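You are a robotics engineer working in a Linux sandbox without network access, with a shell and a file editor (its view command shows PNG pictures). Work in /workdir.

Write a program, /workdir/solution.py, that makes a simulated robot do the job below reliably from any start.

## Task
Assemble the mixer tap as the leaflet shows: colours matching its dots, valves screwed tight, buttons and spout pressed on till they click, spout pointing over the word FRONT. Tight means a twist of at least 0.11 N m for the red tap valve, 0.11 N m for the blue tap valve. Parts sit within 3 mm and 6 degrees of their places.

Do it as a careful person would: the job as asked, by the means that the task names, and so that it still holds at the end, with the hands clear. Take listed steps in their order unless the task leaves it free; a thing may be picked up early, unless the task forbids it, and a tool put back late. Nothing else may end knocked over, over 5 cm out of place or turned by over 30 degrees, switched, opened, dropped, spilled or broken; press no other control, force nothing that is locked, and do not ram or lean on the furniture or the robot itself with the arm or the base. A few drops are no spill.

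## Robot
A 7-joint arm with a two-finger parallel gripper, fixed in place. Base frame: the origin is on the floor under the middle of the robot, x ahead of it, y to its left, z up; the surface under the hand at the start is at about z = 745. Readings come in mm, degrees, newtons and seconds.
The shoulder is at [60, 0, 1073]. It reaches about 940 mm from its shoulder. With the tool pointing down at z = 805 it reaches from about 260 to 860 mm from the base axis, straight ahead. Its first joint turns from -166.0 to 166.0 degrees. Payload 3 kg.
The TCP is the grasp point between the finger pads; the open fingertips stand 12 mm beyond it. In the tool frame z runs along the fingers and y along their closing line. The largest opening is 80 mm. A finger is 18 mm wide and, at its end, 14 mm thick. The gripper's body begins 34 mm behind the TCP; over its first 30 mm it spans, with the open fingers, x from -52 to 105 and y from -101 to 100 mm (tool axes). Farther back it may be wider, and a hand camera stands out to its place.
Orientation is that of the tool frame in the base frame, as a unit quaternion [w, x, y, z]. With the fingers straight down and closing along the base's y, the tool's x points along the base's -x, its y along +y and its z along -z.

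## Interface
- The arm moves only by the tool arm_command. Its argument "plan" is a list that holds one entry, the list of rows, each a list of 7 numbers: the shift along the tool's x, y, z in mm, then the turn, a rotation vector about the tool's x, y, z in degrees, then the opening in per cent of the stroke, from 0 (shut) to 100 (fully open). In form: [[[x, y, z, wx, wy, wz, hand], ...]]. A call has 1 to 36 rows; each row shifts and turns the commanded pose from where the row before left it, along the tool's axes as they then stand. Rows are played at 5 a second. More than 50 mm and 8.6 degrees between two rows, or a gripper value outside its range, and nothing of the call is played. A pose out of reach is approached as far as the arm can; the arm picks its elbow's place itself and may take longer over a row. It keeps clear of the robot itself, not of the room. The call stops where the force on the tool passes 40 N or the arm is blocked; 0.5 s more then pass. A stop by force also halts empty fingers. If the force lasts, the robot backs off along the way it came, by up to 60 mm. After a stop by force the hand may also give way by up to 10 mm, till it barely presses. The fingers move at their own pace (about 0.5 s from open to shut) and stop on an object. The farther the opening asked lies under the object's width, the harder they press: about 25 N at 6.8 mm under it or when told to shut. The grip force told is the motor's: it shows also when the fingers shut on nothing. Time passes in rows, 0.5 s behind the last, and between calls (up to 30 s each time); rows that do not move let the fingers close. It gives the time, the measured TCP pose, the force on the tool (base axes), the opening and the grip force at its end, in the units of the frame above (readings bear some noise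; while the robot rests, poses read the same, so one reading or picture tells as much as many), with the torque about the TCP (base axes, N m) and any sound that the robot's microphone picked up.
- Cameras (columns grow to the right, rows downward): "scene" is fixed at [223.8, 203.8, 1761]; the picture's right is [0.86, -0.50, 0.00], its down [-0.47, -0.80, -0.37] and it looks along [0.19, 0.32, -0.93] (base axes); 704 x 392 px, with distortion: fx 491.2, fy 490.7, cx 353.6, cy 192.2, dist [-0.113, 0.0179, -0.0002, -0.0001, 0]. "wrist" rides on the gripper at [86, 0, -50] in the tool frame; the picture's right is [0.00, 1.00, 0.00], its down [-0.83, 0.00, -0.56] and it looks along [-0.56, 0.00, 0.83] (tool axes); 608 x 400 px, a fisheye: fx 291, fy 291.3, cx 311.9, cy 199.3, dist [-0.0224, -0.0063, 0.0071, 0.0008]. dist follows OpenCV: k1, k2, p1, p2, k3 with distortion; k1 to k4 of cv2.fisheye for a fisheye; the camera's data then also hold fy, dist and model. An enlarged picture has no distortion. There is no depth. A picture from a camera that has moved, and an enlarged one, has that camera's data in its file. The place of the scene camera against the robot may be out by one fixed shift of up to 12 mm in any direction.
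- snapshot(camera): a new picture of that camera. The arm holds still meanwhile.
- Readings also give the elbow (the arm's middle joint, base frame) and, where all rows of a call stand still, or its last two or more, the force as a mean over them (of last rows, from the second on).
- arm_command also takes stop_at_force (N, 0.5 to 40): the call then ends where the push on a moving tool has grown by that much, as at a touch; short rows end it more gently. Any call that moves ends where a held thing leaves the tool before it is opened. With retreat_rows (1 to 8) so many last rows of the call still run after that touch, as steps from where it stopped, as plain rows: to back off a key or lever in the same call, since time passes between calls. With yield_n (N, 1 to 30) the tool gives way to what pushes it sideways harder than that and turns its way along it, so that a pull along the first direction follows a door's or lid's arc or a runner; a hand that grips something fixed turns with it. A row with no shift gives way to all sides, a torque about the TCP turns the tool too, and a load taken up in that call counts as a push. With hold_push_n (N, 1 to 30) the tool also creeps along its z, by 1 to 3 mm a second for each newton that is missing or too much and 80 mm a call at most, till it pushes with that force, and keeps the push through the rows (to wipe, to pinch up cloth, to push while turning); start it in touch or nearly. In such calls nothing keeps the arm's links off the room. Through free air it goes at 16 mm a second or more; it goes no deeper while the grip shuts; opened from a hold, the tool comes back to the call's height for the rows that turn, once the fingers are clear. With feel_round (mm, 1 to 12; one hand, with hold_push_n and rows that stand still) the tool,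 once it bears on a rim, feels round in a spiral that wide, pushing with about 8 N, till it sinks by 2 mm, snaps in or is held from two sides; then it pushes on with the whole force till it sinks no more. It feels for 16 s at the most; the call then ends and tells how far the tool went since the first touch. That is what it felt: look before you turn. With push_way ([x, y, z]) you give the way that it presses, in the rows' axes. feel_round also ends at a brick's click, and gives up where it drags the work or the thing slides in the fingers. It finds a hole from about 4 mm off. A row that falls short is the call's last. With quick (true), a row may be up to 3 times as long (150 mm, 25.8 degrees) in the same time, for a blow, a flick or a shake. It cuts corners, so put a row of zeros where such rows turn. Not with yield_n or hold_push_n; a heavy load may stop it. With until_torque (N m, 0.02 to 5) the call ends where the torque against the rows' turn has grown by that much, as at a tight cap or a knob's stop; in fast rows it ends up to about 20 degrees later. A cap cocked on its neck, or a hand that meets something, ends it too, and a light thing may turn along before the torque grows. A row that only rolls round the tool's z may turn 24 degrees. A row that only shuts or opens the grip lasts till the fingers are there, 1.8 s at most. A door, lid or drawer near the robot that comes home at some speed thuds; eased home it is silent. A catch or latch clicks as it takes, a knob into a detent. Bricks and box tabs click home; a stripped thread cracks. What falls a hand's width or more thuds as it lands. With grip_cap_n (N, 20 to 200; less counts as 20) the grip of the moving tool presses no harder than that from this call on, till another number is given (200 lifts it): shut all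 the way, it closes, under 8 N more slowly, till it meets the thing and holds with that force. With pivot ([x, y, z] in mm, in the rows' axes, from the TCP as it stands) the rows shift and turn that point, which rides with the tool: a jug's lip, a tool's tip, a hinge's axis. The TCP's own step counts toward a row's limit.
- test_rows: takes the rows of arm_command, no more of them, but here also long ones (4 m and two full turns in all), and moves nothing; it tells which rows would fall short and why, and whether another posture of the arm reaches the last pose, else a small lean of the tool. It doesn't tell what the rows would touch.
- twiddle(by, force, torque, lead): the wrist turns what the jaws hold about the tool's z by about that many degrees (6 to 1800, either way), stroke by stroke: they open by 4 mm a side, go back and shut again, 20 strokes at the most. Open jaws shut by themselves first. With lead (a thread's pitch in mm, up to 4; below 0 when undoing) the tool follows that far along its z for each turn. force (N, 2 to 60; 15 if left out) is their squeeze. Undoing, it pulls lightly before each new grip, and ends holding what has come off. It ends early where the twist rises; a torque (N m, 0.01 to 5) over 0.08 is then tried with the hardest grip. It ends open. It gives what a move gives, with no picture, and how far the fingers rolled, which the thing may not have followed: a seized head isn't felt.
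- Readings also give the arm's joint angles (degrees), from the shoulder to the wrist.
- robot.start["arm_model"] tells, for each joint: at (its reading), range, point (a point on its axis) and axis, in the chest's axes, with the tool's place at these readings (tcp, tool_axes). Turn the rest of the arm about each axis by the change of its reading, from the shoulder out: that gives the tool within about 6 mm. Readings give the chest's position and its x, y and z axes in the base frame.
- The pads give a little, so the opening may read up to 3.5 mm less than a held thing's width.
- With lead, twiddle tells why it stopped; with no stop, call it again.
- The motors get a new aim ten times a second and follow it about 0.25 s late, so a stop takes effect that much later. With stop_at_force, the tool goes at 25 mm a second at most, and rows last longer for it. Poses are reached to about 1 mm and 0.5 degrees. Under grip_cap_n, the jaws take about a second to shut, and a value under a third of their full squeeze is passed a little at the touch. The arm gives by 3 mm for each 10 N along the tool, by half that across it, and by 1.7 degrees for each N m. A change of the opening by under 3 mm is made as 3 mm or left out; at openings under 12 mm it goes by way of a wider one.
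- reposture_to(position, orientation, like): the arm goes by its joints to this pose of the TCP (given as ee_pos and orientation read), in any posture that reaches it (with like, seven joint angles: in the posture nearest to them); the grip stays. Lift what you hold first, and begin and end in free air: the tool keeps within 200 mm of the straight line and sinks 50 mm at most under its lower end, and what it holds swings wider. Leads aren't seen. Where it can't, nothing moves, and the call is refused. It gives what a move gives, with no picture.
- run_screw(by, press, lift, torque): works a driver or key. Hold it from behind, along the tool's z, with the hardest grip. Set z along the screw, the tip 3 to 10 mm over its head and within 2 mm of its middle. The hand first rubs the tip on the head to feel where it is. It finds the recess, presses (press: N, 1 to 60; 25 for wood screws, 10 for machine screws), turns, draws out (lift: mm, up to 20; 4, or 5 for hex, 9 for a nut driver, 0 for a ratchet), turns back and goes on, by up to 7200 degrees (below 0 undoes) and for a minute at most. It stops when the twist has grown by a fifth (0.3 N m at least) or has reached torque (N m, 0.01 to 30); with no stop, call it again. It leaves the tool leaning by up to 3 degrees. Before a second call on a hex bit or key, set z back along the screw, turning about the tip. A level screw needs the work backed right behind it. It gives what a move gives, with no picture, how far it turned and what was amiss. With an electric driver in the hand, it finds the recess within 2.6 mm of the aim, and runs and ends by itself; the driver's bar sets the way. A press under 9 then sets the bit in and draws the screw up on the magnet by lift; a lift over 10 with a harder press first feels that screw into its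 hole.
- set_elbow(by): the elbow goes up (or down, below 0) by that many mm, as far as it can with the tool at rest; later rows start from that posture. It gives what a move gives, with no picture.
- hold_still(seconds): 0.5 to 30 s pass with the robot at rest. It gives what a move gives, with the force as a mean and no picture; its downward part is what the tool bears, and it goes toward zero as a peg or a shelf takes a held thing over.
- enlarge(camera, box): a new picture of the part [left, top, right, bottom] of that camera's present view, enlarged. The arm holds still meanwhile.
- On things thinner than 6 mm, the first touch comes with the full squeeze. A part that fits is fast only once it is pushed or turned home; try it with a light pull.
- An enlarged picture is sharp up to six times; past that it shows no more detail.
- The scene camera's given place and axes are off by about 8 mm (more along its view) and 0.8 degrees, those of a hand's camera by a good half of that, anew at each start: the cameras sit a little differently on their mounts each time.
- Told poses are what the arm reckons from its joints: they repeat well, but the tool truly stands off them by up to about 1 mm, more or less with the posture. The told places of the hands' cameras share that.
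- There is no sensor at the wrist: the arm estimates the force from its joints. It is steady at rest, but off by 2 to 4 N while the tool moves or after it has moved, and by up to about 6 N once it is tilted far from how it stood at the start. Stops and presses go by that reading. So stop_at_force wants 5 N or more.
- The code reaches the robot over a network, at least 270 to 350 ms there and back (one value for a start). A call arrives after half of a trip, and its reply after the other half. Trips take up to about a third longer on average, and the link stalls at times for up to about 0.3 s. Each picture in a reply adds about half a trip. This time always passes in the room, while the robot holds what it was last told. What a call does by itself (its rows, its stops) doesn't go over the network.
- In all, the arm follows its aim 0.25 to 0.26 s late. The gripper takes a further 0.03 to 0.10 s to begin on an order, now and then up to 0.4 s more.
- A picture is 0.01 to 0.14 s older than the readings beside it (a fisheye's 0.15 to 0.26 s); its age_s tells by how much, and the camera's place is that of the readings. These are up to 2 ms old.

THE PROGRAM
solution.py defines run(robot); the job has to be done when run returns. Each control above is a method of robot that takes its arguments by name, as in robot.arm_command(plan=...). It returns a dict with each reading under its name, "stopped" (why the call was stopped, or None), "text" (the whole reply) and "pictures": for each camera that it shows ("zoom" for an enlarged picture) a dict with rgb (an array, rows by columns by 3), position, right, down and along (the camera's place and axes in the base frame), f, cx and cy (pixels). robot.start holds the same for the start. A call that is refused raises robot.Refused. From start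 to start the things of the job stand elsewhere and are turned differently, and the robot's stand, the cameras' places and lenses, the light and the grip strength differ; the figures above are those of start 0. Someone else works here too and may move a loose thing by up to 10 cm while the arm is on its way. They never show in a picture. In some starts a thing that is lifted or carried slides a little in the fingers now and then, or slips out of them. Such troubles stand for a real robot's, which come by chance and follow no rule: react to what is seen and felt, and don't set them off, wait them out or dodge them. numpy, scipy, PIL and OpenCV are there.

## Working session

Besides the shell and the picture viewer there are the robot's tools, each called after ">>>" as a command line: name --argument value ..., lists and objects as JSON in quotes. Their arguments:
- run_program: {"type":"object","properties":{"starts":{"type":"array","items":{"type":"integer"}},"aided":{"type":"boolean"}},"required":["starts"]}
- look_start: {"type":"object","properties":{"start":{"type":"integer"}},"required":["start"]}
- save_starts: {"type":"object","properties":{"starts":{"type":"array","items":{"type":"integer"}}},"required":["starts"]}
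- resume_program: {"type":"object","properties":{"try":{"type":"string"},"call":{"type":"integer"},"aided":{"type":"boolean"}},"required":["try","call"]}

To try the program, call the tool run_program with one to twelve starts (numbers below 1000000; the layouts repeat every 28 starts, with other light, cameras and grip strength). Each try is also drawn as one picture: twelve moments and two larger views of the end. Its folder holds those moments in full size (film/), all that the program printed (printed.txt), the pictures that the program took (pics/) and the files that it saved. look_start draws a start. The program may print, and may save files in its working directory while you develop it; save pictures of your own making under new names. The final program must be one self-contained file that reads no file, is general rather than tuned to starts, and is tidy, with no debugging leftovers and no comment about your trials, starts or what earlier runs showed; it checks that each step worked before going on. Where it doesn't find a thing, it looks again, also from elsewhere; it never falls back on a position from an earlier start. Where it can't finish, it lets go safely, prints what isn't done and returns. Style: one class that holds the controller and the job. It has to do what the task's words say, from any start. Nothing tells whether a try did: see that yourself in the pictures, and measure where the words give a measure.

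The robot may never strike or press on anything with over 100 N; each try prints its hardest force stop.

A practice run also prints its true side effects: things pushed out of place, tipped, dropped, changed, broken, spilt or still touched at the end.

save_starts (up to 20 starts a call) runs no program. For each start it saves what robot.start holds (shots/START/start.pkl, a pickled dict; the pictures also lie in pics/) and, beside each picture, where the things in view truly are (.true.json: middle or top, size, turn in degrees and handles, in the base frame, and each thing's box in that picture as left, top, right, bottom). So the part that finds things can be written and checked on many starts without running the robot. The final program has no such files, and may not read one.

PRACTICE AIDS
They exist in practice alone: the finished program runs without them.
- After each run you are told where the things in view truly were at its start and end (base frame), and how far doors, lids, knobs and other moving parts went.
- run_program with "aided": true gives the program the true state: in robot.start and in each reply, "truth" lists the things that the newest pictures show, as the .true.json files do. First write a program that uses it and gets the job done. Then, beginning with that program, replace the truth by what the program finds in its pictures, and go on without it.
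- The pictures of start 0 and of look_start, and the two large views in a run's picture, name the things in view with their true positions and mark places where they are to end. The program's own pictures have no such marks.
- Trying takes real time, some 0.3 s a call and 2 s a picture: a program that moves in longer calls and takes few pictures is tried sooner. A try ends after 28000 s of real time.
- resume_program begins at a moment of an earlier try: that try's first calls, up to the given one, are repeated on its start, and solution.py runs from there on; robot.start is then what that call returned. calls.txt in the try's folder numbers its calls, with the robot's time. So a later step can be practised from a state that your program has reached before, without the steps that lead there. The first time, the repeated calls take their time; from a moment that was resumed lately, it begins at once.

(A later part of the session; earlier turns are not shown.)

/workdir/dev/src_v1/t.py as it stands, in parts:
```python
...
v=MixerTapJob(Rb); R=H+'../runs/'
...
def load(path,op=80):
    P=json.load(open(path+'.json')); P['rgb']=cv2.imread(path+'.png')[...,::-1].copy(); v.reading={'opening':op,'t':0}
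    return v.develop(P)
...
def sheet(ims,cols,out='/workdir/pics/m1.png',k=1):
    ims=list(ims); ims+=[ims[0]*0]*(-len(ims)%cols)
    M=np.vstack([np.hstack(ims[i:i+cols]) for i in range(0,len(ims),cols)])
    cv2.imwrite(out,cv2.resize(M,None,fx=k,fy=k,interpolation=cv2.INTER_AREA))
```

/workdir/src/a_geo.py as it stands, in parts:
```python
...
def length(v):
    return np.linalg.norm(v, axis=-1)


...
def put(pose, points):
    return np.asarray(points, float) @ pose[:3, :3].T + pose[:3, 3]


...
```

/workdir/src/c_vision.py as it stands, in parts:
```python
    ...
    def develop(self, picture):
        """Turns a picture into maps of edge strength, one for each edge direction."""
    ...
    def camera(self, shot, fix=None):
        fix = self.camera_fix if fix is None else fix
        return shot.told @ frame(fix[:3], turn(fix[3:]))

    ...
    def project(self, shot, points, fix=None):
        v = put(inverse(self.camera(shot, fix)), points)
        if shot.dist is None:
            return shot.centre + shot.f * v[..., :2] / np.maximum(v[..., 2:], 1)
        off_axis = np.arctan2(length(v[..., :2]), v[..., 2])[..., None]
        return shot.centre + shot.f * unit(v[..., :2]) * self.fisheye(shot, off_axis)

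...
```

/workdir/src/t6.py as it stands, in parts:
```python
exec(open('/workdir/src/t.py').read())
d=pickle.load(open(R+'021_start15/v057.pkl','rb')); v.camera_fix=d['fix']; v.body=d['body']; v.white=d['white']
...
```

```bash
cd /workdir; cut -c1-200 runs/023_start5/log.txt | grep -n -v -E " (aside|press|lower|held|target|near|both|width) " | head -150
```

```text
1:   3.0 body [[[554.43, 490.58, 750.02], 0.09], [[551.88, 481.23, 739.43], 0.25], [[547.24, 479.23, 743.64], 0.26], [[540.24, 471.42, 740.7], 0.72]]
2:   8.1 fingers 0.89 v001
3:   8.1 view [537.72, 473.33, 747.24] 0.66 v002 <tap body [537.0, 474.0, 780.0] y-45.0 t0>
4:  13.2 view [537.07, 473.0, 746.82] 0.68 v003 <tap body [537.0, 474.0, 780.0] y-45.0 t0>
5:  17.5 view [538.4, 474.34, 747.58] 0.65 v004 <tap body [537.0, 474.0, 780.0] y-45.0 t0>
6:  20.1 view [536.79, 473.11, 746.48] 0.66 v005 <tap body [537.0, 474.0, 780.0] y-45.0 t0>
7:  23.0 view [536.74, 473.38, 747.41] 0.63 v006 <tap body [537.0, 474.0, 780.0] y-45.0 t0>
8:  25.8 view [538.23, 474.48, 747.05] 0.66 v007 <tap body [537.0, 474.0, 780.0] y-45.0 t0>
9:  25.8 calibrated [1.83, 3.21, -4.77, 0.25, 0.09, 0.07] [537.2, 473.17, 746.46] 44.97 0.12
10:  32.9 stock [-1.26, -2.11, 0.0] -0.24 0.73 v008 <tap body [537.0, 474.0, 780.0] y-45.0 t0>
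11:  32.9 boards [[[745.62, 312.06, 772.46], 0], [[239.05, 747.84, 772.46], 4]]
12:  41.2 scan red valve [[[241.93, 686.8, 772.46], 0.54], [[241.93, 686.8, 772.46], 0.53], [[250.61, 836.12, 772.46], 0.33]] v009 <red tap valve [242.0, 687.0, 788.0] y-36.0 t0>
13:  41.2 scan blue valve [[[177.02, 733.45, 772.46], 0.4], [[176.99, 733.47, 772.46], 0.39], [[316.09, 789.19, 772.46], 0.28]] v010 <blue tap valve [177.0, 734.0, 788.0] y-36.0 t0>
14:  41.2 scan red side's shroud [[[279.96, 739.61, 772.46], 0.61], [[215.34, 786.19, 772.46], 0.56], [[213.92, 786.85, 772.46], 0.33]] v011 <tap shroud [280.0, 740.0, 784.0] y-36.0 t0>
15:  41.2 scan red button [[[250.41, 834.7, 772.46], 0.79], [[241.85, 681.18, 772.46], 0.36], [[314.88, 787.89, 772.46], 0.3]] v012 <red index button [250.0, 836.0, 778.0] y-36.0 t0>
16:  41.2 scan blue button [[[314.88, 787.89, 772.46], 0.76], [[172.89, 732.75, 772.46], 0.44], [[250.41, 834.7, 772.46], 0.31]] v013 <blue index button [315.0, 789.0, 778.0] y-36.0 t0>
26:       !! 156.8 twiddle stopped: the twist at the wrist rose to the torque asked for [473.4, 537.4, 829.0] [0.5, -0.8, -1.4] 29.6
27: 156.8 twiddle the twist at the wrist rose to the torque asked for [473.4, 537.4, 829.0] 1074.0
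28: 165.7 seat [-0.02, 0.05, 0.33] [0.16, 0.24, -0.61] 0.6 v017 <red tap valve [474.0, 537.0, 824.0] y14.0 t0> v018 <red tap valve [474.0, 537.0, 824.0] y14.0 t0>
29: 165.7 DONE red valve 206 MB
30: 171.3 stock [-0.84, -1.55, 0.0] -0.22 0.66 v019 <tap body [537.0, 474.0, 780.0] y-45.0 t0>
31: 171.3 boards [[[745.35, 311.7, 772.46], 0], [[241.42, 745.38, 772.46], 3]]
32: 179.8 scan blue valve [[[177.5, 733.55, 772.46], 0.43], [[177.5, 733.56, 772.46], 0.42], [[316.42, 789.35, 772.46], 0.29]] v020 <blue tap valve [177.0, 734.0, 788.0] y-36.0 t0>
33: 179.8 scan red side's shroud [[[280.43, 739.59, 772.46], 0.62], [[215.77, 786.23, 772.46], 0.55], [[178.85, 739.4, 772.46], 0.21]] v021 <tap shroud [280.0, 740.0, 784.0] y-36.0 t0>
34: 179.8 scan red button [[[250.85, 834.75, 772.46], 0.78], [[315.36, 787.98, 772.46], 0.31], [[174.44, 732.38, 772.46], 0.24]] v022 <red index button [250.0, 836.0, 778.0] y-36.0 t0>
35: 179.8 scan blue button [[[315.36, 787.98, 772.46], 0.77], [[173.34, 732.62, 772.46], 0.46], [[250.85, 834.75, 772.46], 0.31]] v023 <blue index button [315.0, 789.0, 778.0] y-36.0 t0>
45:       !! 292.5 twiddle stopped: the twist at the wrist rose to the torque asked for [600.9, 409.8, 830.8] [-0.6, 1.1, -0.1] 30.3
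46: 292.5 twiddle the twist at the wrist rose to the torque asked for [600.9, 409.8, 830.8] 1085.0
47: 302.6 seat [-0.34, 0.04, -0.15] [0.12, 0.17, -0.54] 0.59 v027 <blue tap valve [601.0, 410.0, 824.0] y14.0 t0> v028 <blue tap valve [601.0, 410.0, 824.0] y14.0 t0>
48: 302.6 DONE blue valve 206 MB
49: 309.9 stock [-0.98, -2.32, 0.0] -0.26 0.57 v029 <tap body [537.0, 474.0, 780.0] y-45.0 t0>
50: 309.9 boards [[[746.08, 312.76, 772.46], 0], [[246.84, 742.55, 772.46], 2]]
51: 318.6 scan red side's shroud [[[280.22, 739.39, 772.46], 0.61], [[215.61, 786.09, 772.46], 0.57], [[211.23, 793.41, 772.46], 0.24]] v030 <tap shroud [280.0, 740.0, 784.0] y-36.0 t0>
52: 318.6 scan red button [[[250.66, 834.63, 772.46], 0.78], [[315.16, 787.82, 772.46], 0.31], [[177.02, 733.92, 772.46], 0.2]] v031 <red index button [250.0, 836.0, 778.0] y-36.0 t0>
53: 318.6 scan blue button [[[315.16, 787.82, 772.46], 0.77], [[250.66, 834.63, 772.46], 0.31], [[241.75, 686.27, 772.46], 0.18]] v032 <blue index button [315.0, 789.0, 778.0] y-36.0 t0>
64: 361.0 seat [-0.06, -0.58, 0.16] [-0.01, -0.18, -73.5] 0.66 v036 <tap shroud [474.0, 537.0, 820.0] y-65.0 t0> v037 <tap shroud [474.0, 537.0, 820.0] y-65.0 t0>
65: 361.0 DONE red side's shroud 206 MB
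66: 366.4 stock [-0.38, -1.42, 0.0] 0.26 0.55 v038 <tap body [537.0, 474.0, 780.0] y-45.0 t0>
67: 366.4 boards [[[745.14, 311.58, 772.46], 0], [[246.35, 742.32, 772.46], 2]]
68: 375.1 scan blue side's shroud [[[215.2, 786.47, 772.46], 0.58], [[210.26, 793.72, 772.46], 0.24], [[253.96, 827.66, 772.46], 0.18]] v039 <tap shroud [215.0, 787.0, 784.0] y-36.0 t0>
69: 375.1 scan red button [[[250.29, 835.04, 772.46], 0.76], [[314.87, 788.13, 772.46], 0.31], [[176.55, 733.67, 772.46], 0.21]] v040 <red index button [250.0, 836.0, 778.0] y-36.0 t0>
70: 375.1 scan blue button [[[314.87, 788.13, 772.46], 0.77], [[250.29, 835.04, 772.46], 0.3], [[176.6, 733.62, 772.46], 0.19]] v041 <blue index button [315.0, 789.0, 778.0] y-36.0 t0>
75: 391.9 TROUBLE the blue side's shroud slipped out of the fingers
76: 401.6 stock [0.04, -0.21, 0.0] 0.28 0.57 v043 <tap body [537.0, 474.0, 780.0] y-45.0 t0>
77: 401.6 boards [[[744.72, 311.97, 772.46], 0], [[246.53, 742.33, 772.46], 2]]
78: 401.6 changes [[10.49, [414.8, 163.71, 754.46]], [2.73, [501.12, 500.98, 754.46]], [2.91, [570.48, 507.46, 754.46]], [4.0, [610.85, 432.16, 754.46]], [4.48, [887.74, 395.85, 754.46]], [3.48, [971.3, 
79: 411.6 around [501.12, 500.98, 754.46] [] v044 <tap body [537.0, 474.0, 780.0] y-45.0 t0>
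80: 416.2 around [570.48, 507.46, 754.46] [[[552.37, 533.85, 786.83], [-0.71, -0.7, -0.03], 0.39]] v045 <tap body [537.0, 474.0, 780.0] y-45.0 t0>
81: 421.5 stray [547.8, 536.0, 795.36] [-0.71, -0.7, -0.03] 0.31 True False v046 <tap body [537.0, 474.0, 780.0] y-45.0 t0>
83: 432.9 TROUBLE the blue side's shroud is not where it was seen
84: 439.6 stock [-0.25, -0.52, 0.0] 0.23 0.54 v048 <tap body [537.0, 474.0, 780.0] y-45.0 t0>
85: 439.6 boards [[[745.06, 312.28, 772.46], 0], [[246.81, 742.57, 772.46], 2]]
86: 439.6 changes [[1.66, [496.26, 759.83, 754.46]], [2.99, [610.87, 434.99, 754.46]], [1.71, [488.58, 522.3, 754.46]], [1.89, [452.95, 490.08, 754.46]], [1.59, [398.0, 183.65, 754.46]]]
87: 448.1 around [496.26, 759.83, 754.46] [[[491.14, 761.65, 765.92], [0.75, 0.65, 0.07], 0.64], [[531.45, 743.53, 795.93], [-0.38, 0.91, -0.18], 0.48], [[515.7, 780.76, 763.87], [-0.76, -0.64, -0.12], 0
88: 453.7 stray [483.69, 766.83, 790.28] [0.81, 0.59, -0.05] 0.27 False False v050
89: 453.7 stray [524.31, 772.38, 740.7] [-0.84, -0.53, -0.14] 0.25 False False v051
90: 453.7 stray [529.86, 750.86, 782.0] [-0.19, -0.17, -0.97] 0.23 False False v052
91: 453.7 stray [506.09, 782.59, 790.27] [-0.17, 0.08, 0.98] 0.19 False False v053
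92: 453.7 stray [526.49, 745.85, 806.54] [-0.31, 0.91, -0.28] 0.15 False False v054
93: 453.7 stray [510.5, 769.99, 762.17] [-0.08, 0.16, -0.98] 0.12 False False v055
94: 457.8 around [610.87, 434.99, 754.46] [] v056 <blue tap valve [601.0, 410.0, 824.0] y14.0 t0>
95: 463.1 around [488.58, 522.3, 754.46] [[[453.57, 485.27, 783.33], [0.7, 0.7, -0.17], 0.41]] v057 <tap shroud [474.0, 537.0, 820.0] y-65.0 t0>
96: 468.4 stray [451.69, 483.35, 763.81] [0.69, 0.69, -0.21] 0.37 True True v058 <tap shroud [474.0, 537.0, 820.0] y-65.0 t0>
97: 471.1 around [452.95, 490.08, 754.46] [[[470.34, 500.2, 776.26], [-0.71, -0.71, -0.0], 0.5]] v059 <tap shroud [474.0, 537.0, 820.0] y-65.0 t0>
98: 476.2 stray [473.17, 498.19, 763.26] [-0.71, -0.7, 0.05] 0.34 True True v060 <tap shroud [474.0, 537.0, 820.0] y-65.0 t0>
99: 489.0 stock [0.25, -0.03, 0.0] -0.01 0.54 v061 <tap body [537.0, 474.0, 780.0] y-45.0 t0>
100: 489.0 boards [[[745.53, 311.71, 772.46], 0], [[246.86, 742.8, 772.46], 2]]
101: 497.6 scan blue side's shroud [[[217.05, 786.62, 772.46], 0.56], [[211.85, 794.36, 772.46], 0.26], [[306.36, 787.26, 772.46], 0.18]] v062 <tap shroud [217.0, 787.0, 784.0] y-32.0 t0>
102: 497.6 scan red button [[[250.49, 834.93, 772.46], 0.78], [[315.0, 788.04, 772.46], 0.31], [[241.68, 686.54, 772.46], 0.22]] v063 <red index button [250.0, 836.0, 778.0] y-36.0 t0>
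103: 497.6 scan blue button [[[315.0, 788.04, 772.46], 0.77], [[315.0, 788.04, 772.46], 0.77], [[250.49, 834.93, 772.46], 0.31]] v064 <blue index button [315.0, 789.0, 778.0] y-36.0 t0>
114: 540.9 seat [0.01, -0.34, 0.4] [-0.02, 0.03, -78.18] 0.62 v068 <tap shroud [601.0, 409.0, 820.0] y-66.0 t0> v069 <tap shroud [601.0, 409.0, 820.0] y-66.0 t0>
115: 540.9 DONE blue side's shroud 206 MB
116: 546.3 stock [-0.99, -1.95, 0.0] -0.17 0.52 v070 <tap body [537.0, 474.0, 780.0] y-45.0 t0>
117: 546.3 boards [[[745.3, 312.19, 772.46], 0], [[246.5, 742.87, 772.46], 2]]
118: 553.7 scan red side's handle [[[748.79, 240.26, 774.46], 0.52], [[815.96, 307.15, 774.46], 0.46], [[731.55, 238.04, 774.46], 0.22]] v071 <cross handle [750.0, 240.0, 781.0] y-45.0 t0>
119: 553.7 scan spout [[[770.07, 395.35, 772.46], 0.54], [[687.16, 316.91, 772.46], 0.23], [[784.48, 405.28, 772.46], 0.21]] v072 <tap spout [724.0, 349.0, 819.0] y-45.0 t0>
129: 605.2 seat [0.53, 0.38, 0.45] [-0.8, -0.71, 90.04] 0.47 v076 <tap shroud [474.0, 537.0, 820.0] y-65.0 t0> v077 <tap shroud [474.0, 537.0, 820.0] y-65.0 t0>
139: 638.5 seat [0.16, -0.37, 0.23] [-1.81, -0.25, 179.85] 0.48 v081 <tap shroud [474.0, 537.0, 820.0] y-65.0 t0> v082 <tap shroud [474.0, 537.0, 820.0] y-65.0 t0>
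149: 672.1 seat [-0.08, -0.06, -0.08] [0.51, -0.7, -89.15] 0.49 v086 <tap shroud [474.0, 537.0, 820.0] y-65.0 t0> v087 <tap shroud [474.0, 537.0, 820.0] y-65.0 t0>
159: 705.2 seat [0.42, -0.26, 0.42] [0.52, -0.34, -0.07] 0.47 v091 <tap shroud [474.0, 537.0, 820.0] y-65.0 t0> v092 <tap shroud [474.0, 537.0, 820.0] y-65.0 t0>
160: 705.2 DONE red side's handle 206 MB
161: 710.8 stock [-0.66, -0.99, 0.0] -0.13 0.5 v093 <tap body [537.0, 474.0, 780.0] y-45.0 t0>
162: 710.8 boards [[[744.83, 312.66, 772.46], 0], [[246.22, 742.76, 772.46], 2]]
163: 718.5 scan blue side's handle [[[815.95, 307.2, 774.46], 0.43], [[651.04, 379.97, 774.46], 0.23], [[639.55, 401.28, 774.46], 0.21]] v094 <cross handle [817.0, 308.0, 781.0] y-45.0 t0>
164: 718.5 scan spout [[[770.03, 395.27, 772.46], 0.45], [[603.72, 451.89, 772.46], 0.27], [[614.97, 409.43, 772.46], 0.22]] v095 <tap spout [724.0, 349.0, 819.0] y-45.0 t0>
168: 740.8 slid [-25.03, -24.46, 0.0] 35.0
169: 749.6 stock [-1.05, -0.86, 0.0] -0.2 0.5 v097 <tap body [537.0, 474.0, 780.0] y-45.0 t0>
170: 749.6 boards [[[724.27, 292.11, 772.46], 0], [[245.59, 742.74, 772.46], 2]]
171: 757.5 scan blue side's handle [[[794.89, 288.31, 774.46], 0.44], [[794.94, 288.28, 774.46], 0.24], [[623.68, 379.27, 774.46], 0.2]] v098 <cross handle [796.0, 289.0, 781.0] y-43.0 t0>
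172: 757.5 scan spout [[[746.32, 373.87, 772.46], 0.52], [[614.59, 407.27, 772.46], 0.21], [[580.47, 419.45, 772.46], 0.21]] v099 <tap spout [701.0, 327.0, 819.0] y-45.0 t0>
182: 807.8 seat [0.36, 0.73, 0.32] [-0.45, -0.78, 89.31] 0.5 v103 <cross handle [601.0, 410.0, 842.0] y44.0 t0> v104 <cross handle [601.0, 410.0, 842.0] y44.0 t0>
192: 840.7 seat [0.41, -0.12, 0.04] [1.48, 0.43, -179.83] 0.5 v108 <tap shroud [601.0, 409.0, 820.0] y-66.0 t0> v109 <tap shroud [601.0, 409.0, 820.0] y-66.0 t0>
202: 874.3 seat [0.63, -0.04, 0.24] [0.69, -0.66, -89.91] 0.5 v113 <tap shroud [601.0, 409.0, 820.0] y-66.0 t0> v114 <tap shroud [601.0, 409.0, 820.0] y-66.0 t0>
212: 907.7 seat [0.36, 0.08, 0.28] [0.01, -0.78, -0.04] 0.49 v118 <tap shroud [601.0, 409.0, 820.0] y-66.0 t0> v119 <tap shroud [601.0, 409.0, 820.0] y-66.0 t0>
213: 907.7 DONE blue side's handle 206 MB
214: 915.5 stock [-0.89, -2.13, 0.0] -0.12 0.5 v120 <tap body [537.0, 474.0, 780.0] y-45.0 t0>
215: 915.5 boards [[[725.02, 292.64, 772.46], 0], [[246.98, 742.37, 772.46], 2]]
216: 924.9 scan red button [[[250.5, 835.03, 772.46], 0.78], [[315.08, 788.17, 772.46], 0.32], [[242.04, 686.44, 772.46], 0.21]] v121 <red index button [250.0, 836.0, 778.0] y-36.0 t0>
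217: 924.9 scan blue button [[[315.08, 788.17, 772.46], 0.79], [[250.5, 835.03, 772.46], 0.31], [[242.04, 686.44, 772.46], 0.19]] v122 <blue index button [315.0, 789.0, 778.0] y-36.0 t0>
233:       !! 963.6 arm_command heard: snap [474.5, 537.4, 866.8] [-3.7, -2.8, 12.6] 20.1
235: 972.9 seat [0.06, 0.24, -0.14] [0.1, -0.48, -77.2] 0.74 v126 <tap shroud [474.0, 537.0, 820.0] y-65.0 t0> v127 <tap shroud [474.0, 537.0, 820.0] y-65.0 t0>
236: 972.9 DONE red button 206 MB
237: 978.5 stock [-0.28, -0.87, 0.0] -0.19 0.48 v128 <tap body [537.0, 474.0, 780.0] y-45.0 t0>
238: 978.5 boards [[[724.39, 293.2, 772.46], 0], [[246.31, 742.53, 772.46], 1]]
239: 988.3 scan blue button [[[314.59, 788.02, 772.46], 0.77], [[314.59, 788.02, 772.46], 0.77], [[176.33, 733.6, 772.46], 0.2]] v129 <blue index button [315.0, 789.0, 778.0] y-36.0 t0>
254:       !! 1025.9 arm_command heard: snap [600.5, 409.2, 866.7] [-1.8, 2.2, 10.5] 19.7
256:1035.2 seat [0.76, 0.29, -0.35] [0.52, -0.73, -72.23] 0.72 v133 <tap shroud [601.0, 409.0, 820.0] y-66.0 t0> v134 <tap shroud [601.0, 409.0, 820.0] y-66.0 t0>
257:1035.2 DONE blue button 206 MB
258:1040.8 stock [-1.18, -2.16, 0.0] -0.27 0.49 v135 <tap body [537.0, 474.0, 780.0] y-45.0 t0>
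259:1040.8 boards [[[724.02, 292.78, 772.46], 0], [[246.62, 742.29, 772.46], 0]]
260:1049.4 scan spout [[[669.35, 297.87, 772.46], 0.24], [[590.39, 429.47, 772.46], 0.2], [[580.72, 417.2, 772.46], 0.17]] v136 <tap spout [701.0, 327.0, 819.0] y-45.0 t0>
261:1062.4 scan spout [[[308.49, 651.54, 772.46], 0.17], [[237.07, 692.77, 772.46], 0.13], [[114.62, 656.3, 772.46], 0.13]] v137
262:1079.9 stock [0.31, 0.71, 0.0] 0.47 0.51 v138 <tap body [537.0, 474.0, 780.0] y-45.0 t0>
263:1079.9 boards [[[725.09, 292.79, 772.46], 0], [[246.11, 743.55, 772.46], 0]]
264:1079.9 changes [[3.99, [516.63, 592.16, 754.46]], [12.39, [875.4, 408.87, 754.46]], [10.67, [876.01, 468.27, 754.46]], [3.09, [553.41, 454.6, 754.46]], [5.27, [221.49, 359.0, 754.46]], [3.05, [572.33,
265:1089.3 around [516.63, 592.16, 754.46] [] v139 <tap shroud [474.0, 537.0, 820.0] y-65.0 t0>
266:1103.2 around [875.4, 408.87, 754.46] [] v140
267:1117.2 around [553.41, 454.6, 754.46] [] v141 <tap body [537.0, 474.0, 780.0] y-45.0 t0>
268:1131.4 around [221.49, 359.0, 754.46] [] v142
269:1145.6 around [572.33, 506.74, 754.46] [] v143 <tap body [537.0, 474.0, 780.0] y-45.0 t0>
270:1166.0 stock [0.52, -0.29, 0.0] -0.15 0.52 v144 <tap body [537.0, 474.0, 780.0] y-45.0 t0>
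271:1166.0 boards [[[725.1, 292.54, 772.46], 0], [[246.91, 742.69, 772.46], 0]]
272:1174.5 scan spout [[[579.22, 418.9, 772.46], 0.22], [[587.65, 433.29, 772.46], 0.14], [[581.05, 446.87, 772.46], 0.1]] v145 <cross handle [600.0, 409.0, 842.0] y-46.0 t0>
273:1188.0 scan spout [[[90.94, 653.48, 772.46], 0.19], [[190.46, 732.05, 772.46], 0.16], [[84.39, 636.84, 772.46], 0.14]] v146
274:1205.2 stock [-0.4, -0.57, 0.0] -0.08 0.5 v147 <tap body [537.0, 474.0, 780.0] y-45.0 t0>
275:1205.2 boards [[[724.32, 292.12, 772.46], 0], [[246.31, 742.32, 772.46], 0]]
276:1205.2 changes [[51.05, [512.61, 613.42, 754.46]], [46.32, [680.62, 447.64, 754.46]], [14.99, [748.36, 432.8, 754.46]], [26.61, [832.83, 395.17, 754.46]], [36.2, [642.23, 289.63, 754.46]], [17.04, [49
277:1214.5 around [512.61, 613.42, 754.46] [] v148 <tap shroud [474.0, 537.0, 820.0] y-65.0 t0>
278:1227.9 around [680.62, 447.64, 754.46] [] v149 <blue tap valve [601.0, 410.0, 824.0] y14.0 t0>
279:1240.5 around [748.36, 432.8, 754.46] [] v150
280:1253.3 around [832.83, 395.17, 754.46] [[[709.25, 337.42, 773.73], [0.71, 0.71, 0.03], 0.24]] v151 <tap spout [701.0, 327.0, 819.0] y-45.0 t0>
281:1266.4 stray [705.24, 335.94, 776.03] [0.66, 0.73, -0.19] 0.18 False False v152 <tap spout [701.0, 327.0, 819.0] y-45.0 t0>
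282:1269.8 around [642.23, 289.63, 754.46] [[[662.64, 395.03, 780.85], [0.74, -0.67, -0.12], 0.26]] v153 <tap shroud [601.0, 409.0, 820.0] y-66.0 t0>
283:1282.8 stray [670.51, 396.12, 761.62] [0.69, -0.72, -0.08] 0.12 False False v154 <tap shroud [601.0, 409.0, 820.0] y-66.0 t0>
284:1287.8 around [490.44, 796.09, 754.46] [[[517.9, 894.88, 762.42], [-0.75, -0.66, -0.05], 0.28], [[590.56, 800.79, 772.7], [-0.82, -0.57, -0.03], 0.28], [[608.64, 789.0, 785.48], [-0.74, -0.65, -0.16],
285:1301.0 stray [507.06, 882.65, 762.02] [-0.75, -0.66, 0.01] 0.23 True False v156
286:1301.0 stray [609.6, 792.57, 784.01] [-0.72, -0.68, -0.14] 0.2 True False v157 <mixer tap leaflet [640.0, 740.0, 878.0] y-49.0 t0>
287:1301.0 stray [515.2, 896.74, 764.42] [-0.75, -0.65, -0.13] 0.2 False False v158
288:1301.0 stray [638.53, 766.92, 769.46] [-0.75, -0.66, -0.03] 0.18 False False v159 <mixer tap leaflet [640.0, 740.0, 878.0] y-49.0 t0>
289:1301.0 stray [589.06, 794.47, 762.68] [-0.83, -0.55, -0.08] 0.17 False False v160
290:1301.0 stray [536.4, 722.59, 779.99] [0.69, 0.72, -0.01] 0.15 False False v161
291:1311.1 stock [-0.24, -0.38, 0.0] -0.19 0.45 v162 <tap body [537.0, 474.0, 780.0] y-45.0 t0>
292:1311.1 boards [[[242.42, 745.07, 772.46], 0], [[718.98, 297.05, 772.46], 0]]
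293:1320.2 scan spout [[[297.22, 653.66, 772.46], 0.19], [[181.55, 727.69, 772.46], 0.18], [[331.5, 593.57, 772.46], 0.12]] v163 <valve holder [245.0, 759.0, 758.0] y-36.0 t0>
294:1333.8 scan spout [[[656.86, 299.3, 772.46], 0.31], [[565.54, 424.29, 772.46], 0.11], [[659.84, 343.8, 772.46], 0.09]] v164 <tap spout [701.0, 327.0, 819.0] y-45.0 t0>
296:1349.8 TROUBLE the spout is not where it was seen
297:1358.1 scan spout [[[282.97, 600.12, 772.46], 0.14], [[187.85, 732.96, 772.46], 0.14], [[128.22, 624.88, 772.46], 0.13]] v166
298:1371.0 scan spout [[[746.21, 373.85, 772.46], 0.5], [[606.04, 409.7, 772.46], 0.21], [[560.57, 452.16, 772.46], 0.17]] v167 <tap spout [701.0, 327.0, 819.0] y-45.0 t0>
302:1391.5 slid [25.0, 24.49, 0.0] -0.0
315:       !! 1420.2 arm_command heard: snap [497.9, 434.1, 915.4] [-4.3, -3.2, 16.8] 21.1
```

```bash
cd /workdir; ls runs/023_start15 | head -20; grep -n "" runs/023_start15/calls.txt | awk 'NR>395 && NR<480' | cut -c1-220; cat runs/023_start15/printed.txt | tail -30
```

```text
calls.txt
film
film.png
log.txt
pics
printed.txt
solution.py
v001.jpg
v001.pkl
v002.jpg
v002.pkl
v003.jpg
v003.pkl
v004.jpg
v004.pkl
v005.jpg
v005.pkl
v006.jpg
v006.pkl
v007.jpg
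396:396 1262.9 s arm_command
Trying again: the blue side's handle slipped out of the fingers.
Trying again: the arm was stopped on its way: out of reach.
While setting a part down: the arm was stopped on its way: out of reach.
Trying again: the hand can't get at the spout.
Trying again: the arm was stopped on its way: out of reach.
While setting a part down: the arm was stopped on its way: out of reach.
Trying again: the hand can't get at the spout.
Trying again: the hand can't get at the spout.
Trying again: the hand can't get at the spout.
Trying again: the hand can't get at the spout.
Trying again: the hand can't get at the spout.
Trying again: the hand can't get at the spout.
Trying again: the hand can't get at the spout.
Trying again: the hand can't get at the spout.
Trying again: the hand can't get at the spout.
Trying again: the hand can't get at the spout.
Giving up: the spout could not be fitted.
Not done: spout.
```

```bash
cd /workdir; cut -c1-230 runs/023_start4/log.txt | grep -v -E " (aside|press|lower|boards) " | sed -n '36,135p'
```

```text
       !! 310.1 twiddle stopped: the twist at the wrist rose to the torque asked for [565.1, 374.2, 828.5] [0.9, 0.1, 1.4] 29.4
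 310.1 twiddle the twist at the wrist rose to the torque asked for [565.1, 374.2, 828.5] 2.0
 322.9 seat [0.18, 0.23, 0.44] [0.21, -0.02, -13.84] 0.46 v027 <blue tap valve [566.0, 375.0, 824.0] y-17.0 t0> v028 <blue tap valve [566.0, 375.0, 824.0] y-17.0 t0>
 322.9 DONE blue valve 205 MB
 330.8 stock [-0.33, -1.53, 0.0] 0.47 0.55 v029 <tap body [502.0, 438.0, 780.0] y-45.0 t0>
 339.5 scan red side's shroud [[[255.9, 706.33, 770.9], 0.64], [[199.16, 763.1, 770.9], 0.59], [[247.08, 799.05, 770.9], 0.16]] v030 <tap shroud [256.0, 707.0, 784.0] y-45.0 t0>
 339.5 scan red button [[[241.73, 805.42, 770.9], 0.78], [[298.09, 748.68, 770.9], 0.31], [[209.19, 660.23, 770.9], 0.19]] v031 <red index button [242.0, 806.0, 778.0] y-45.0 t0>
 339.5 scan blue button [[[298.09, 748.68, 770.9], 0.77], [[241.73, 805.42, 770.9], 0.31], [[209.07, 660.42, 770.9], 0.17]] v032 <blue index button [298.0, 749.0, 778.0] y-45.0 t0>
 349.5 near [4.08, 2.95, 0.0] 0.11 v033 <valve holder [224.0, 732.0, 758.0] y-45.0 t0>
 349.5 TROUBLE the red side's shroud is not where it was seen
 353.5 scan red side's shroud [[[192.77, 686.3, 770.9], 0.6], [[199.2, 762.99, 770.9], 0.58], [[186.92, 678.47, 770.9], 0.27]] v034 <tap shroud [193.0, 687.0, 784.0] y-41.0 t0>
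 353.5 scan red button [[[241.63, 805.25, 770.9], 0.77], [[297.9, 748.65, 770.9], 0.3], [[209.04, 660.28, 770.9], 0.17]] v035 <red index button [242.0, 806.0, 778.0] y-45.0 t0>
 353.5 scan blue button [[[297.9, 748.65, 770.9], 0.76], [[241.63, 805.25, 770.9], 0.31], [[209.05, 660.23, 770.9], 0.16]] v036 <blue index button [298.0, 749.0, 778.0] y-45.0 t0>
 363.1 near [0.47, 0.25, 0.0] 0.61 v037 <tap shroud [193.0, 687.0, 784.0] y-41.0 t0>
 363.1 both [193.04, 686.17, 770.29] 0.0 [0.0, 0.0, 1.0] 0.6
 369.4 width 33.3 lean 0.0 yaw 33.99
       !! 375.1 arm_command heard: thud [372.4, 549.5, 928.0] [0.3, 0.7, 2.4] 0.0
       !! 375.1 arm_command stopped in row 13: the held thing left the tool; the commanded pose is now the measured one [372.4, 549.5, 928.0] [0.3, 0.7, 2.4] 0.0
 375.1 TROUBLE the red side's shroud slipped out of the fingers
 384.5 stock [0.15, -0.12, 0.0] -0.29 0.54 v038 <tap body [502.0, 438.0, 780.0] y-45.0 t0>
 384.5 changes [[25.35, [303.97, 574.94, 752.9]], [20.86, [243.07, 714.91, 752.9]], [24.1, [243.04, 760.16, 752.9]], [2.3, [45.23, 465.88, 752.9]], [3.97, [571.37, 395.5, 752.9]], [1.8, [451.07, 532.61, 752.9]], [1.83, [453.93, 48
 393.1 around [303.97, 574.94, 752.9] [[[309.83, 592.17, 743.86], [0.01, -0.0, 1.0], 0.49], [[308.37, 591.32, 765.4], [0.07, 0.36, -0.93], 0.4]] v039 <tap shroud [310.0, 593.0, 758.0] y-55.0 t0>
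 398.3 stray [309.75, 592.22, 745.93] [-0.0, 0.0, 1.0] 0.49 True False v040 <tap shroud [310.0, 593.0, 758.0] y-55.0 t0>
 406.8 near [0.49, 0.18, -0.86] 0.6 v041 <tap shroud [310.0, 593.0, 758.0] y-55.0 t0>
 406.8 both [310.16, 592.39, 745.16] -0.0 [0.01, -0.0, 1.0] 0.44
 413.2 width 33.3 lean 0.0 yaw 22.07
       !! 417.0 arm_command stopped in row 4: the held thing left the tool; the commanded pose is now the measured one [309.2, 592.2, 885.9] [0.6, -0.5, 1.7] 0.0
 417.0 TROUBLE the red side's shroud slipped out of the fingers
 426.4 stock [0.53, -0.23, 0.0] 0.0 0.56 v042 <tap body [502.0, 438.0, 780.0] y-45.0 t0>
 426.4 changes [[25.48, [305.38, 573.53, 752.9]], [20.8, [243.07, 714.91, 752.9]], [23.97, [244.46, 758.75, 752.9]], [15.19, [513.62, 9.39, 752.9]], [2.49, [-39.69, 584.63, 752.9]], [6.47, [534.55, 463.36, 752.9]], [4.75, [574.19,
 435.1 around [305.38, 573.53, 752.9] [[[310.92, 591.43, 743.64], [0.01, -0.0, 1.0], 0.47], [[306.95, 590.97, 773.07], [0.19, 0.35, -0.92], 0.38], [[301.94, 594.49, 744.73], [0.92, -0.1, -0.37], 0.25], [[319.95, 591.05, 744.03], [
 440.7 stray [310.85, 591.47, 744.68] [0.0, 0.0, 1.0] 0.51 True False v044 <tap shroud [311.0, 592.0, 758.0] y-58.0 t0>
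 449.7 near [0.17, -0.0, 0.22] 0.6 v045 <tap shroud [311.0, 592.0, 758.0] y-58.0 t0>
 449.7 both [311.1, 591.51, 745.07] 0.0 [0.0, -0.0, 1.0] 0.59
 456.0 width 33.0 lean 0.0 yaw 21.96
 463.8 held [0.18, -0.01, 23.06] was [0.02, -0.05, 23.0] [0.24, -0.09, 0.0] 0.62 v046 <tap shroud [439.0, 500.0, 890.0] y-80.0 t0>
 463.8 target [-0.13, 1.1, 0.0] 0.59 v047 <tap body [502.0, 438.0, 780.0] y-45.0 t0>
 484.0 seat [0.24, -0.93, 0.44] [-0.03, -0.39, -67.0] 0.66 v048 <tap shroud [439.0, 501.0, 820.0] y-80.0 t0> v049 <tap shroud [439.0, 501.0, 820.0] y-80.0 t0>
 484.0 DONE red side's shroud 205 MB
 489.7 stock [-0.06, -1.64, 0.0] 0.24 0.53 v050 <tap body [502.0, 438.0, 780.0] y-45.0 t0>
 498.4 scan blue side's shroud [[[199.09, 762.88, 770.9], 0.5], [[243.43, 796.03, 770.9], 0.21], [[265.05, 633.87, 770.9], 0.15]] v051 <tap shroud [199.0, 764.0, 784.0] y-45.0 t0>
 498.4 scan red button [[[241.6, 805.27, 770.9], 0.76], [[297.88, 748.67, 770.9], 0.31], [[209.15, 659.96, 770.9], 0.22]] v052 <red index button [242.0, 806.0, 778.0] y-45.0 t0>
 498.4 scan blue button [[[297.88, 748.67, 770.9], 0.78], [[241.6, 805.27, 770.9], 0.3], [[209.15, 659.99, 770.9], 0.21]] v053 <blue index button [298.0, 749.0, 778.0] y-45.0 t0>
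 507.9 near [0.31, -0.01, 0.0] 0.6 v054 <tap shroud [199.0, 764.0, 784.0] y-45.0 t0>
 507.9 both [199.35, 762.87, 770.91] 0.0 [0.0, 0.0, 1.0] 0.54
 513.4 width 33.0 lean 0.0 yaw 34.38
 522.7 held [0.69, -0.05, 23.11] was [0.0, 0.0, 23.0] [0.53, 0.23, 0.0] 0.61 v055 <tap shroud [568.0, 372.0, 891.0] y-83.0 t0>
 522.7 target [-0.04, 1.6, 0.0] 0.5 v056 <tap body [502.0, 438.0, 780.0] y-45.0 t0>
 543.2 seat [0.28, -0.69, 0.41] [-0.12, -0.16, -79.64] 0.67 v057 <tap shroud [566.0, 375.0, 820.0] y-83.0 t0> v058 <tap shroud [566.0, 375.0, 820.0] y-83.0 t0>
 543.2 DONE blue side's shroud 205 MB
 548.9 stock [-0.07, -1.77, 0.0] 0.09 0.5 v059 <tap body [502.0, 438.0, 780.0] y-45.0 t0>
 556.4 scan red side's handle [[[713.4, 204.92, 772.9], 0.51], [[780.42, 271.83, 772.9], 0.45], [[707.59, 185.75, 772.9], 0.21]] v060 <cross handle [714.0, 205.0, 781.0] y-45.0 t0>
 556.4 scan spout [[[735.15, 360.19, 770.9], 0.44], [[686.32, 176.99, 770.9], 0.2], [[569.3, 411.01, 770.9], 0.19]] v061 <tap spout [689.0, 314.0, 819.0] y-45.0 t0>
 577.0 near [0.6, -0.3, 0.0] 0.53 v062 <cross handle [714.0, 205.0, 781.0] y-45.0 t0>
 577.0 both [713.59, 204.93, 772.28] 44.7 [0.0, 0.0, 1.0] 0.53
 583.3 width 57.3 lean 0.0 yaw -90.57
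 592.7 held [-0.26, 0.03, 12.83] was [0.0, 0.0, 13.0] [-0.25, 0.07, 0.82] 0.51 v063 <tap shroud [439.0, 501.0, 820.0] y-80.0 t0>
 592.7 target [0.56, 0.57, 0.0] 0.48 v064 <tap body [502.0, 438.0, 780.0] y-45.0 t0>
 609.4 seat [0.48, -0.21, 0.27] [-0.8, -0.62, 90.34] 0.53 v065 <cross handle [439.0, 502.0, 842.0] y46.0 t0> v066 <cross handle [439.0, 502.0, 842.0] y46.0 t0>
 614.5 near [-0.65, 0.84, -1.11] 0.55 v067 <red tap valve [438.0, 502.0, 824.0] y15.0 t0>
 614.5 both [439.07, 501.65, 834.37] 135.57 [-0.01, -0.01, 1.0] 0.52
 620.9 width 57.3 lean 0.0 yaw -89.71
 626.5 held [-0.25, 0.03, 13.47] was [0.05, -0.18, 13.0] [0.92, -0.12, 0.54] 0.51 v068 <cross handle [440.0, 501.0, 885.0] y135.0 t0>
 626.5 target [0.04, -0.36, 0.0] 0.48 v069 <tap body [502.0, 438.0, 780.0] y-45.0 t0>
 643.6 seat [0.65, -0.17, 0.34] [-0.02, -0.68, -179.75] 0.53 v070 <tap shroud [439.0, 501.0, 820.0] y-80.0 t0> v071 <tap shroud [439.0, 501.0, 820.0] y-80.0 t0>
 648.8 near [-1.09, 1.26, -1.31] 0.55 v072 <red tap valve [438.0, 502.0, 824.0] y15.0 t0>
 648.8 both [439.2, 501.45, 834.47] -134.54 [-0.01, 0.01, 1.0] 0.52
 655.2 width 57.3 lean 0.0 yaw -89.81
       !! 657.2 arm_command stopped in row 6: the held thing left the tool; the commanded pose is now the measured one [438.2, 501.6, 873.0] [1.2, 0.6, 2.3] 4.8
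 659.8 TROUBLE the red side's handle did not come free
 667.1 seat [0.88, 0.11, 0.32] [1.12, -0.12, -179.78] 0.52 v073 <cross handle [439.0, 502.0, 842.0] y136.0 t0> v074 <cross handle [439.0, 502.0, 842.0] y136.0 t0>
 672.6 near [-0.84, 0.84, -1.05] 0.55 v075 <red tap valve [438.0, 502.0, 824.0] y15.0 t0>
 672.6 both [439.07, 501.72, 834.38] -134.63 [-0.01, -0.0, 1.0] 0.51
 679.0 width 57.3 lean 0.0 yaw -89.9
 684.7 held [-0.11, 0.05, 13.57] was [0.1, -0.13, 13.0] [0.01, -0.83, 0.91] 0.5 v076 <tap shroud [439.0, 501.0, 820.0] y-80.0 t0>
 684.7 target [0.2, 0.22, 0.0] 0.5 v077 <tap body [502.0, 438.0, 780.0] y-45.0 t0>
 701.5 seat [0.5, 0.11, 0.28] [0.49, -0.52, -89.98] 0.53 v078 <cross handle [439.0, 502.0, 842.0] y-134.0 t0> v079 <cross handle [439.0, 502.0, 842.0] y-134.0 t0>
 707.2 near [-0.88, 0.82, -1.13] 0.56 v080 <red tap valve [438.0, 502.0, 824.0] y15.0 t0>
 707.2 both [438.93, 501.68, 834.27] -44.88 [-0.01, -0.0, 1.0] 0.53
 713.3 width 57.3 lean 0.0 yaw -90.15
 719.0 held [-0.11, 0.1, 13.73] was [0.08, -0.14, 13.0] [-1.07, -0.1, 0.48] 0.49 v081 <tap shroud [439.0, 501.0, 820.0] y-80.0 t0>
 719.0 target [0.07, 0.01, 0.0] 0.48 v082 <tap body [502.0, 438.0, 780.0] y-45.0 t0>
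 735.9 seat [0.3, -0.14, 0.39] [-0.2, -0.08, -0.16] 0.54 v083 <tap shroud [439.0, 501.0, 820.0] y-80.0 t0> v084 <tap shroud [439.0, 501.0, 820.0] y-80.0 t0>
 735.9 DONE red side's handle 205 MB
 743.8 stock [-0.45, -1.94, 0.0] -0.31 0.43 v085 <tap body [502.0, 438.0, 780.0] y-45.0 t0>
 751.7 scan blue side's handle [[[780.75, 271.67, 772.9], 0.48], [[772.8, 257.04, 772.9], 0.21], [[771.32, 257.99, 772.9], 0.19]] v086 <cross handle [781.0, 272.0, 781.0] y-45.0 t0>
 751.7 scan spout [[[735.26, 360.14, 770.9], 0.51], [[635.28, 261.16, 770.9], 0.39], [[616.03, 273.84, 770.9], 0.34]] v087 <tap spout [689.0, 314.0, 819.0] y-45.0 t0>
 770.9 near [0.41, 0.21, 0.0] 0.54 v088 <cross handle [781.0, 272.0, 781.0] y-45.0 t0>
 770.9 both [781.04, 271.93, 772.71] 44.86 [0.0, 0.0, 1.0] 0.5
 776.9 width 57.3 lean 0.0 yaw -90.1
       !! 782.9 arm_command heard: thud [662.2, 326.9, 918.0] [0.4, 0.0, 3.1] 0.0
       !! 782.9 arm_command stopped in row 14: the held thing left the tool; the commanded pose is now the measured one [662.2, 326.9, 918.0] [0.4, 0.0, 3.1] 0.0
 782.9 TROUBLE the blue side's handle slipped out of the fingers
 791.3 stock [-0.48, 0.89, 0.0] -0.19 0.46 v089 <tap body [502.0, 438.0, 780.0] y-45.0 t0>
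 791.3 changes [[36.58, [734.07, 297.29, 752.9]], [15.78, [578.27, -107.08, 752.9]], [17.28, [714.01, -141.11, 752.9]], [7.97, [816.07, 251.98, 752.9]], [4.42, [541.8, 393.57, 752.9]], [2.88, [789.26, 360.9, 752.9]], [2.0, [520.34
 799.2 around [734.07, 297.29, 752.9] [[[726.24, 300.03, 770.17], [0.02, -0.01, 1.0], 0.41]] v090 <cross handle [727.0, 300.0, 781.0] y131.0 t180>
 803.7 stray [726.36, 300.32, 772.75] [0.01, 0.01, 1.0] 0.4 True False v091 <cross handle [727.0, 300.0, 781.0] y131.0 t180>
 803.7 TROUBLE the hand can't get at the blue side's handle
 806.8 around [726.41, 300.38, 753.0] [[[726.93, 299.2, 769.12], [0.02, -0.0, 1.0], 0.39], [[727.11, 298.36, 768.14], [0.01, 0.03, 1.0], 0.32]] v092 <cross handle [727.0, 300.0, 781.0] y131.0 t180>
 811.2 stray [725.88, 301.94, 769.04] [-0.0, -0.01, 1.0] 0.31 True False v093 <cross handle [727.0, 300.0, 781.0] y131.0 t180>
```

```bash
cd /workdir; cat mont.py; python3 mont.py pics/m1.png 3 0.8 runs/023_start4/v09{0,1,2,3,4,5}.jpg
```

```text
import sys, cv2, numpy as np
def mont(files, cols, out, scale=1.0, labels=True):
    ims=[cv2.imread(f) for f in files]
    h=max(i.shape[0] for i in ims); w=max(i.shape[1] for i in ims)
    rows=(len(ims)+cols-1)//cols
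    M=np.zeros((rows*h,cols*w,3),np.uint8)
    for k,i in enumerate(ims):
        i=i.copy()
        if labels: cv2.putText(i,files[k][-34:],(4,14),0,0.45,(0,255,255),1)
        M[(k//cols)*h:(k//cols)*h+i.shape[0],(k%cols)*w:(k%cols)*w+i.shape[1]]=i
    if scale!=1: M=cv2.resize(M,None,fx=scale,fy=scale,interpolation=cv2.INTER_AREA if scale<1 else cv2.INTER_CUBIC)
    cv2.imwrite(out,M)
if __name__=='__main__':
    mont(sys.argv[4:],int(sys.argv[2]),sys.argv[1],float(sys.argv[3]))
```

View /workdir/pics/m1.png

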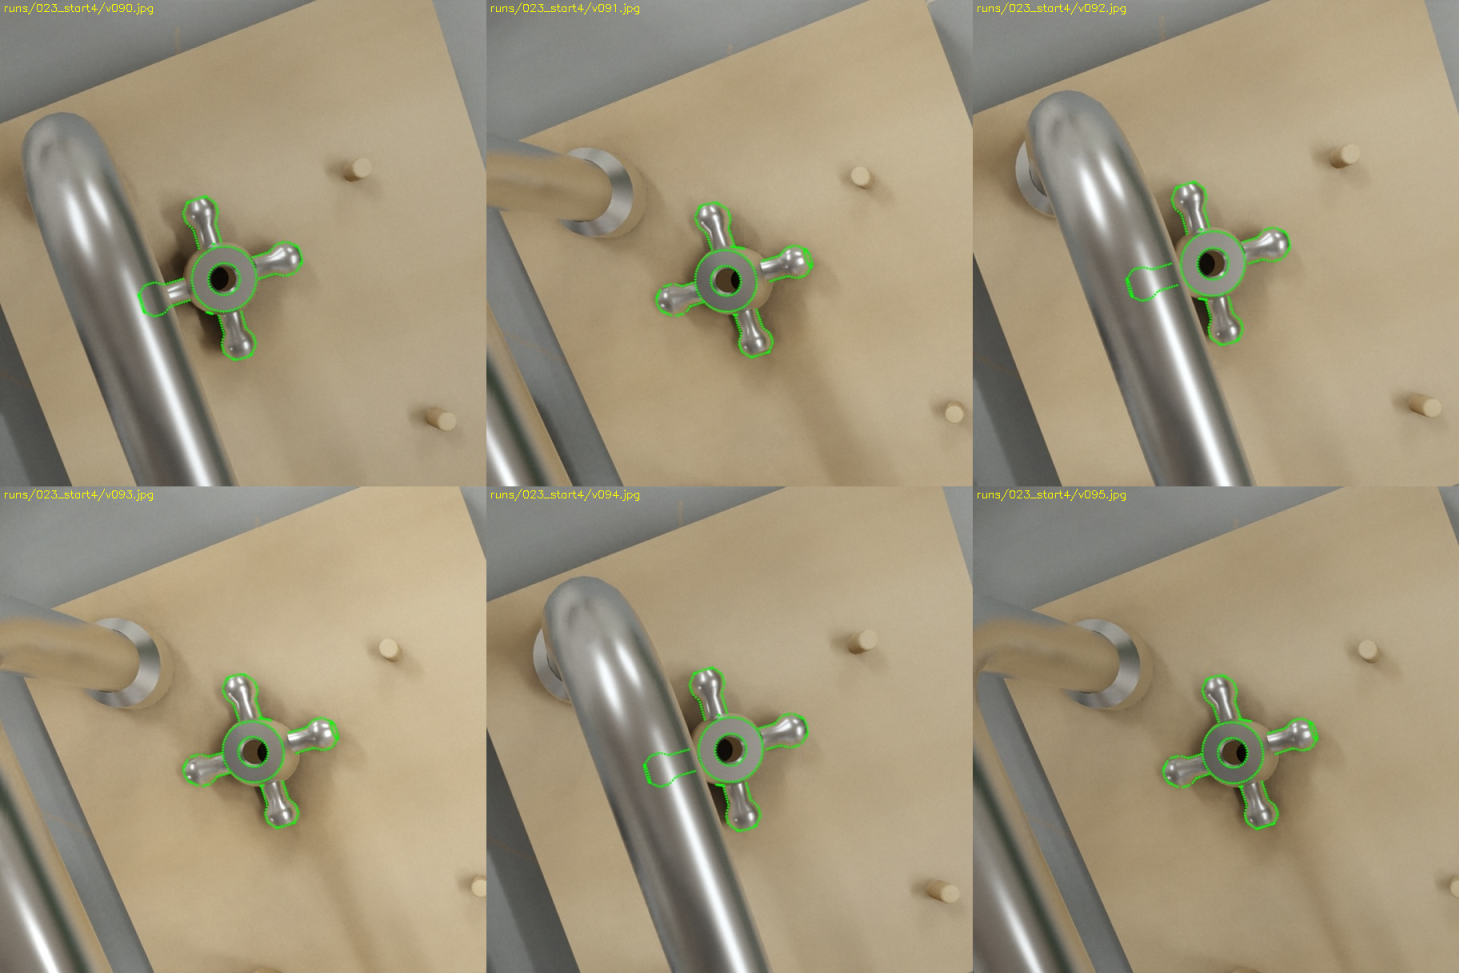

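```bash
cd /workdir/src; cat > t7.py <<'E'
exec(open('/workdir/src/t.py').read())
import glob
def lr(run,n):
    d=pickle.load(open(R+run+'/v%03d.pkl'%n,'rb')); s=d['shot']; T=s['told']
    v.reading={'opening':s['opening'],'t':0}; v.camera_fix=d['fix']; v.white=d['white']; v.body=d['body']
    return v.develop(dict(rgb=cv2.imdecode(s['rgb'],1),position=T[:3,3],right=T[:3,0],down=T[:3,1],along=T[:3,2],f=s['f'],cx=s['centre'][0],cy=s['centre'][1],dist=s['dist'])),d['pose']
def crop(shot,pt,mm,size=480):
    c=v.project(shot,pt); k=length(v.project(shot,pt+v.camera(shot)[:3,0])-c)
    s=size/(2*mm*k); M=np.array([[s,0,size/2-s*c[0]],[0,s,size/2-s*c[1]]])
    return cv2.warpAffine(shot.rgb[...,::-1],M,(size,size),flags=cv2.INTER_CUBIC)
E
cat > /tmp/a.py <<'E'
exec(open('/workdir/src/t7.py').read().replace("exec(open('/workdir/src/t.py').read())","__file__='/workdir/src/t.py';exec(open('/workdir/src/t.py').read())"))
ims=[]
for n in (86,88,83,91,93,90):
    s,p=lr('023_start4',n); ims.append(crop(s,put(p,[0,0,8]),34))
sheet(ims,3)
E
cat >> t.py <<'E'
def lr(run,n):
    d=pickle.load(open(R+run+'/v%03d.pkl'%n,'rb')); s=d['shot']; T=s['told']
    v.reading={'opening':s['opening'],'t':0}; v.camera_fix=d['fix']; v.white=d['white']; v.body=d['body']
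    return v.develop(dict(rgb=cv2.imdecode(s['rgb'],1),position=T[:3,3],right=T[:3,0],down=T[:3,1],along=T[:3,2],f=s['f'],cx=s['centre'][0],cy=s['centre'][1],dist=s['dist'])),d['pose']
def crop(shot,pt,mm,size=480):
    c=v.project(shot,pt); k=length(v.project(shot,pt+v.camera(shot)[:3,0])-c)
    s=size/(2*mm*k); M=np.array([[s,0,size/2-s*c[0]],[0,s,size/2-s*c[1]]])
    return cv2.warpAffine(shot.rgb[...,::-1],M,(size,size),flags=cv2.INTER_CUBIC)
E
sed -i "s#^H=.*#H='/workdir/src/'#" t.py; rm t7.py
cat > /tmp/a.py <<'E'
exec(open('/workdir/src/t.py').read())
ims=[]
for n in (86,88,83,91,93,90):
    s,p=lr('023_start4',n); ims.append(crop(s,put(p,[0,0,8]),34))
sheet(ims,3)
E
python3 /tmp/a.py; grep -h -A12 '"cross handle"' ../shots/12/pics/*wrist*.true.json ../shots/12/pics/*scene*.true.json | tr -d ' \n' | cut -c1-1500
```

```text
{"time_s":0.0,"things":[{"name":"tapshroud","centre":[357.0,586.0,784.0],"size":[36.0,36.0,27.0],"yaw":-44.0,"tilt":0,"foot_top_z":[771.0,798.0],"box":[415,97,450,133]},{"name":"crosshandle","centre":[820.0,99.0,781.0],"size":[58.0,58.0,16.0],"yaw":-45.0,"tilt":0,"foot_top_z":[773.0,789.0]},{"name":"tapshroud","centre":[299.0,642.0,784.0],"size":[36.0,36.0,27.0],"yaw":-44.0,"tilt":0,"foot_top_z":[771.0,798.0],"box":[458,57,497,95]},{"name":"crosshandle","centre":[887.0,166.0,781.0],"size":[58.0,58.0,16.0],"yaw":-45.0,"tilt":0,"foot_top_z":[773.0,789.0],"box":[201,331,212,343]},{"name":"redtapvalve","centre":[312.0,539.0,788.0],"size":[24.0,24.0,70.0],"yaw":-44.0,"tilt":0,"foot_top_z":[753.0,823.0],"box":[387,63,415,86]},{"name":"redindexbutton","centre":[341.0,685.0,778.0],"size":[21.0,21.0,14.0],"yaw":-44.0,"tilt":0,"foot_top_z":[771.0,785.0],"box":[487,101,506,121]},{"name":"bluetapvalve","centre":[254.0,595.0,788.0],"size":[24.0,24.0,70.0],"yaw":-44.0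,"tilt":0,"foot_top_z":[753.0,823.0],"box":[434,21,470,48]},{"name":"blueindexbutton","centre":[399.0,629.0,778.0],"size":[21.0,21.0,14.0],"yaw":-44.0,"tilt":0,"foot_top_z":[771.0,785.0],"box":[446,136,464,155]},{"name":"tapspout","centre":[795.0,208.0,819.0],"size":[32.0,164.0,133.0],"yaw":-45.0,"tilt":0,"foot_top_z":[753.0,886.0],"box":[171,318,242,369]},{"name":"valveholder","centre":[325.0,610.0,758.0],"size":[160.0,190.0,26.0],"yaw":-44.0,"tilt":0,"foot_top_z":[745.0,771.0],"box":[344,-23,527,179]},{"name":"tapbody","cent
```

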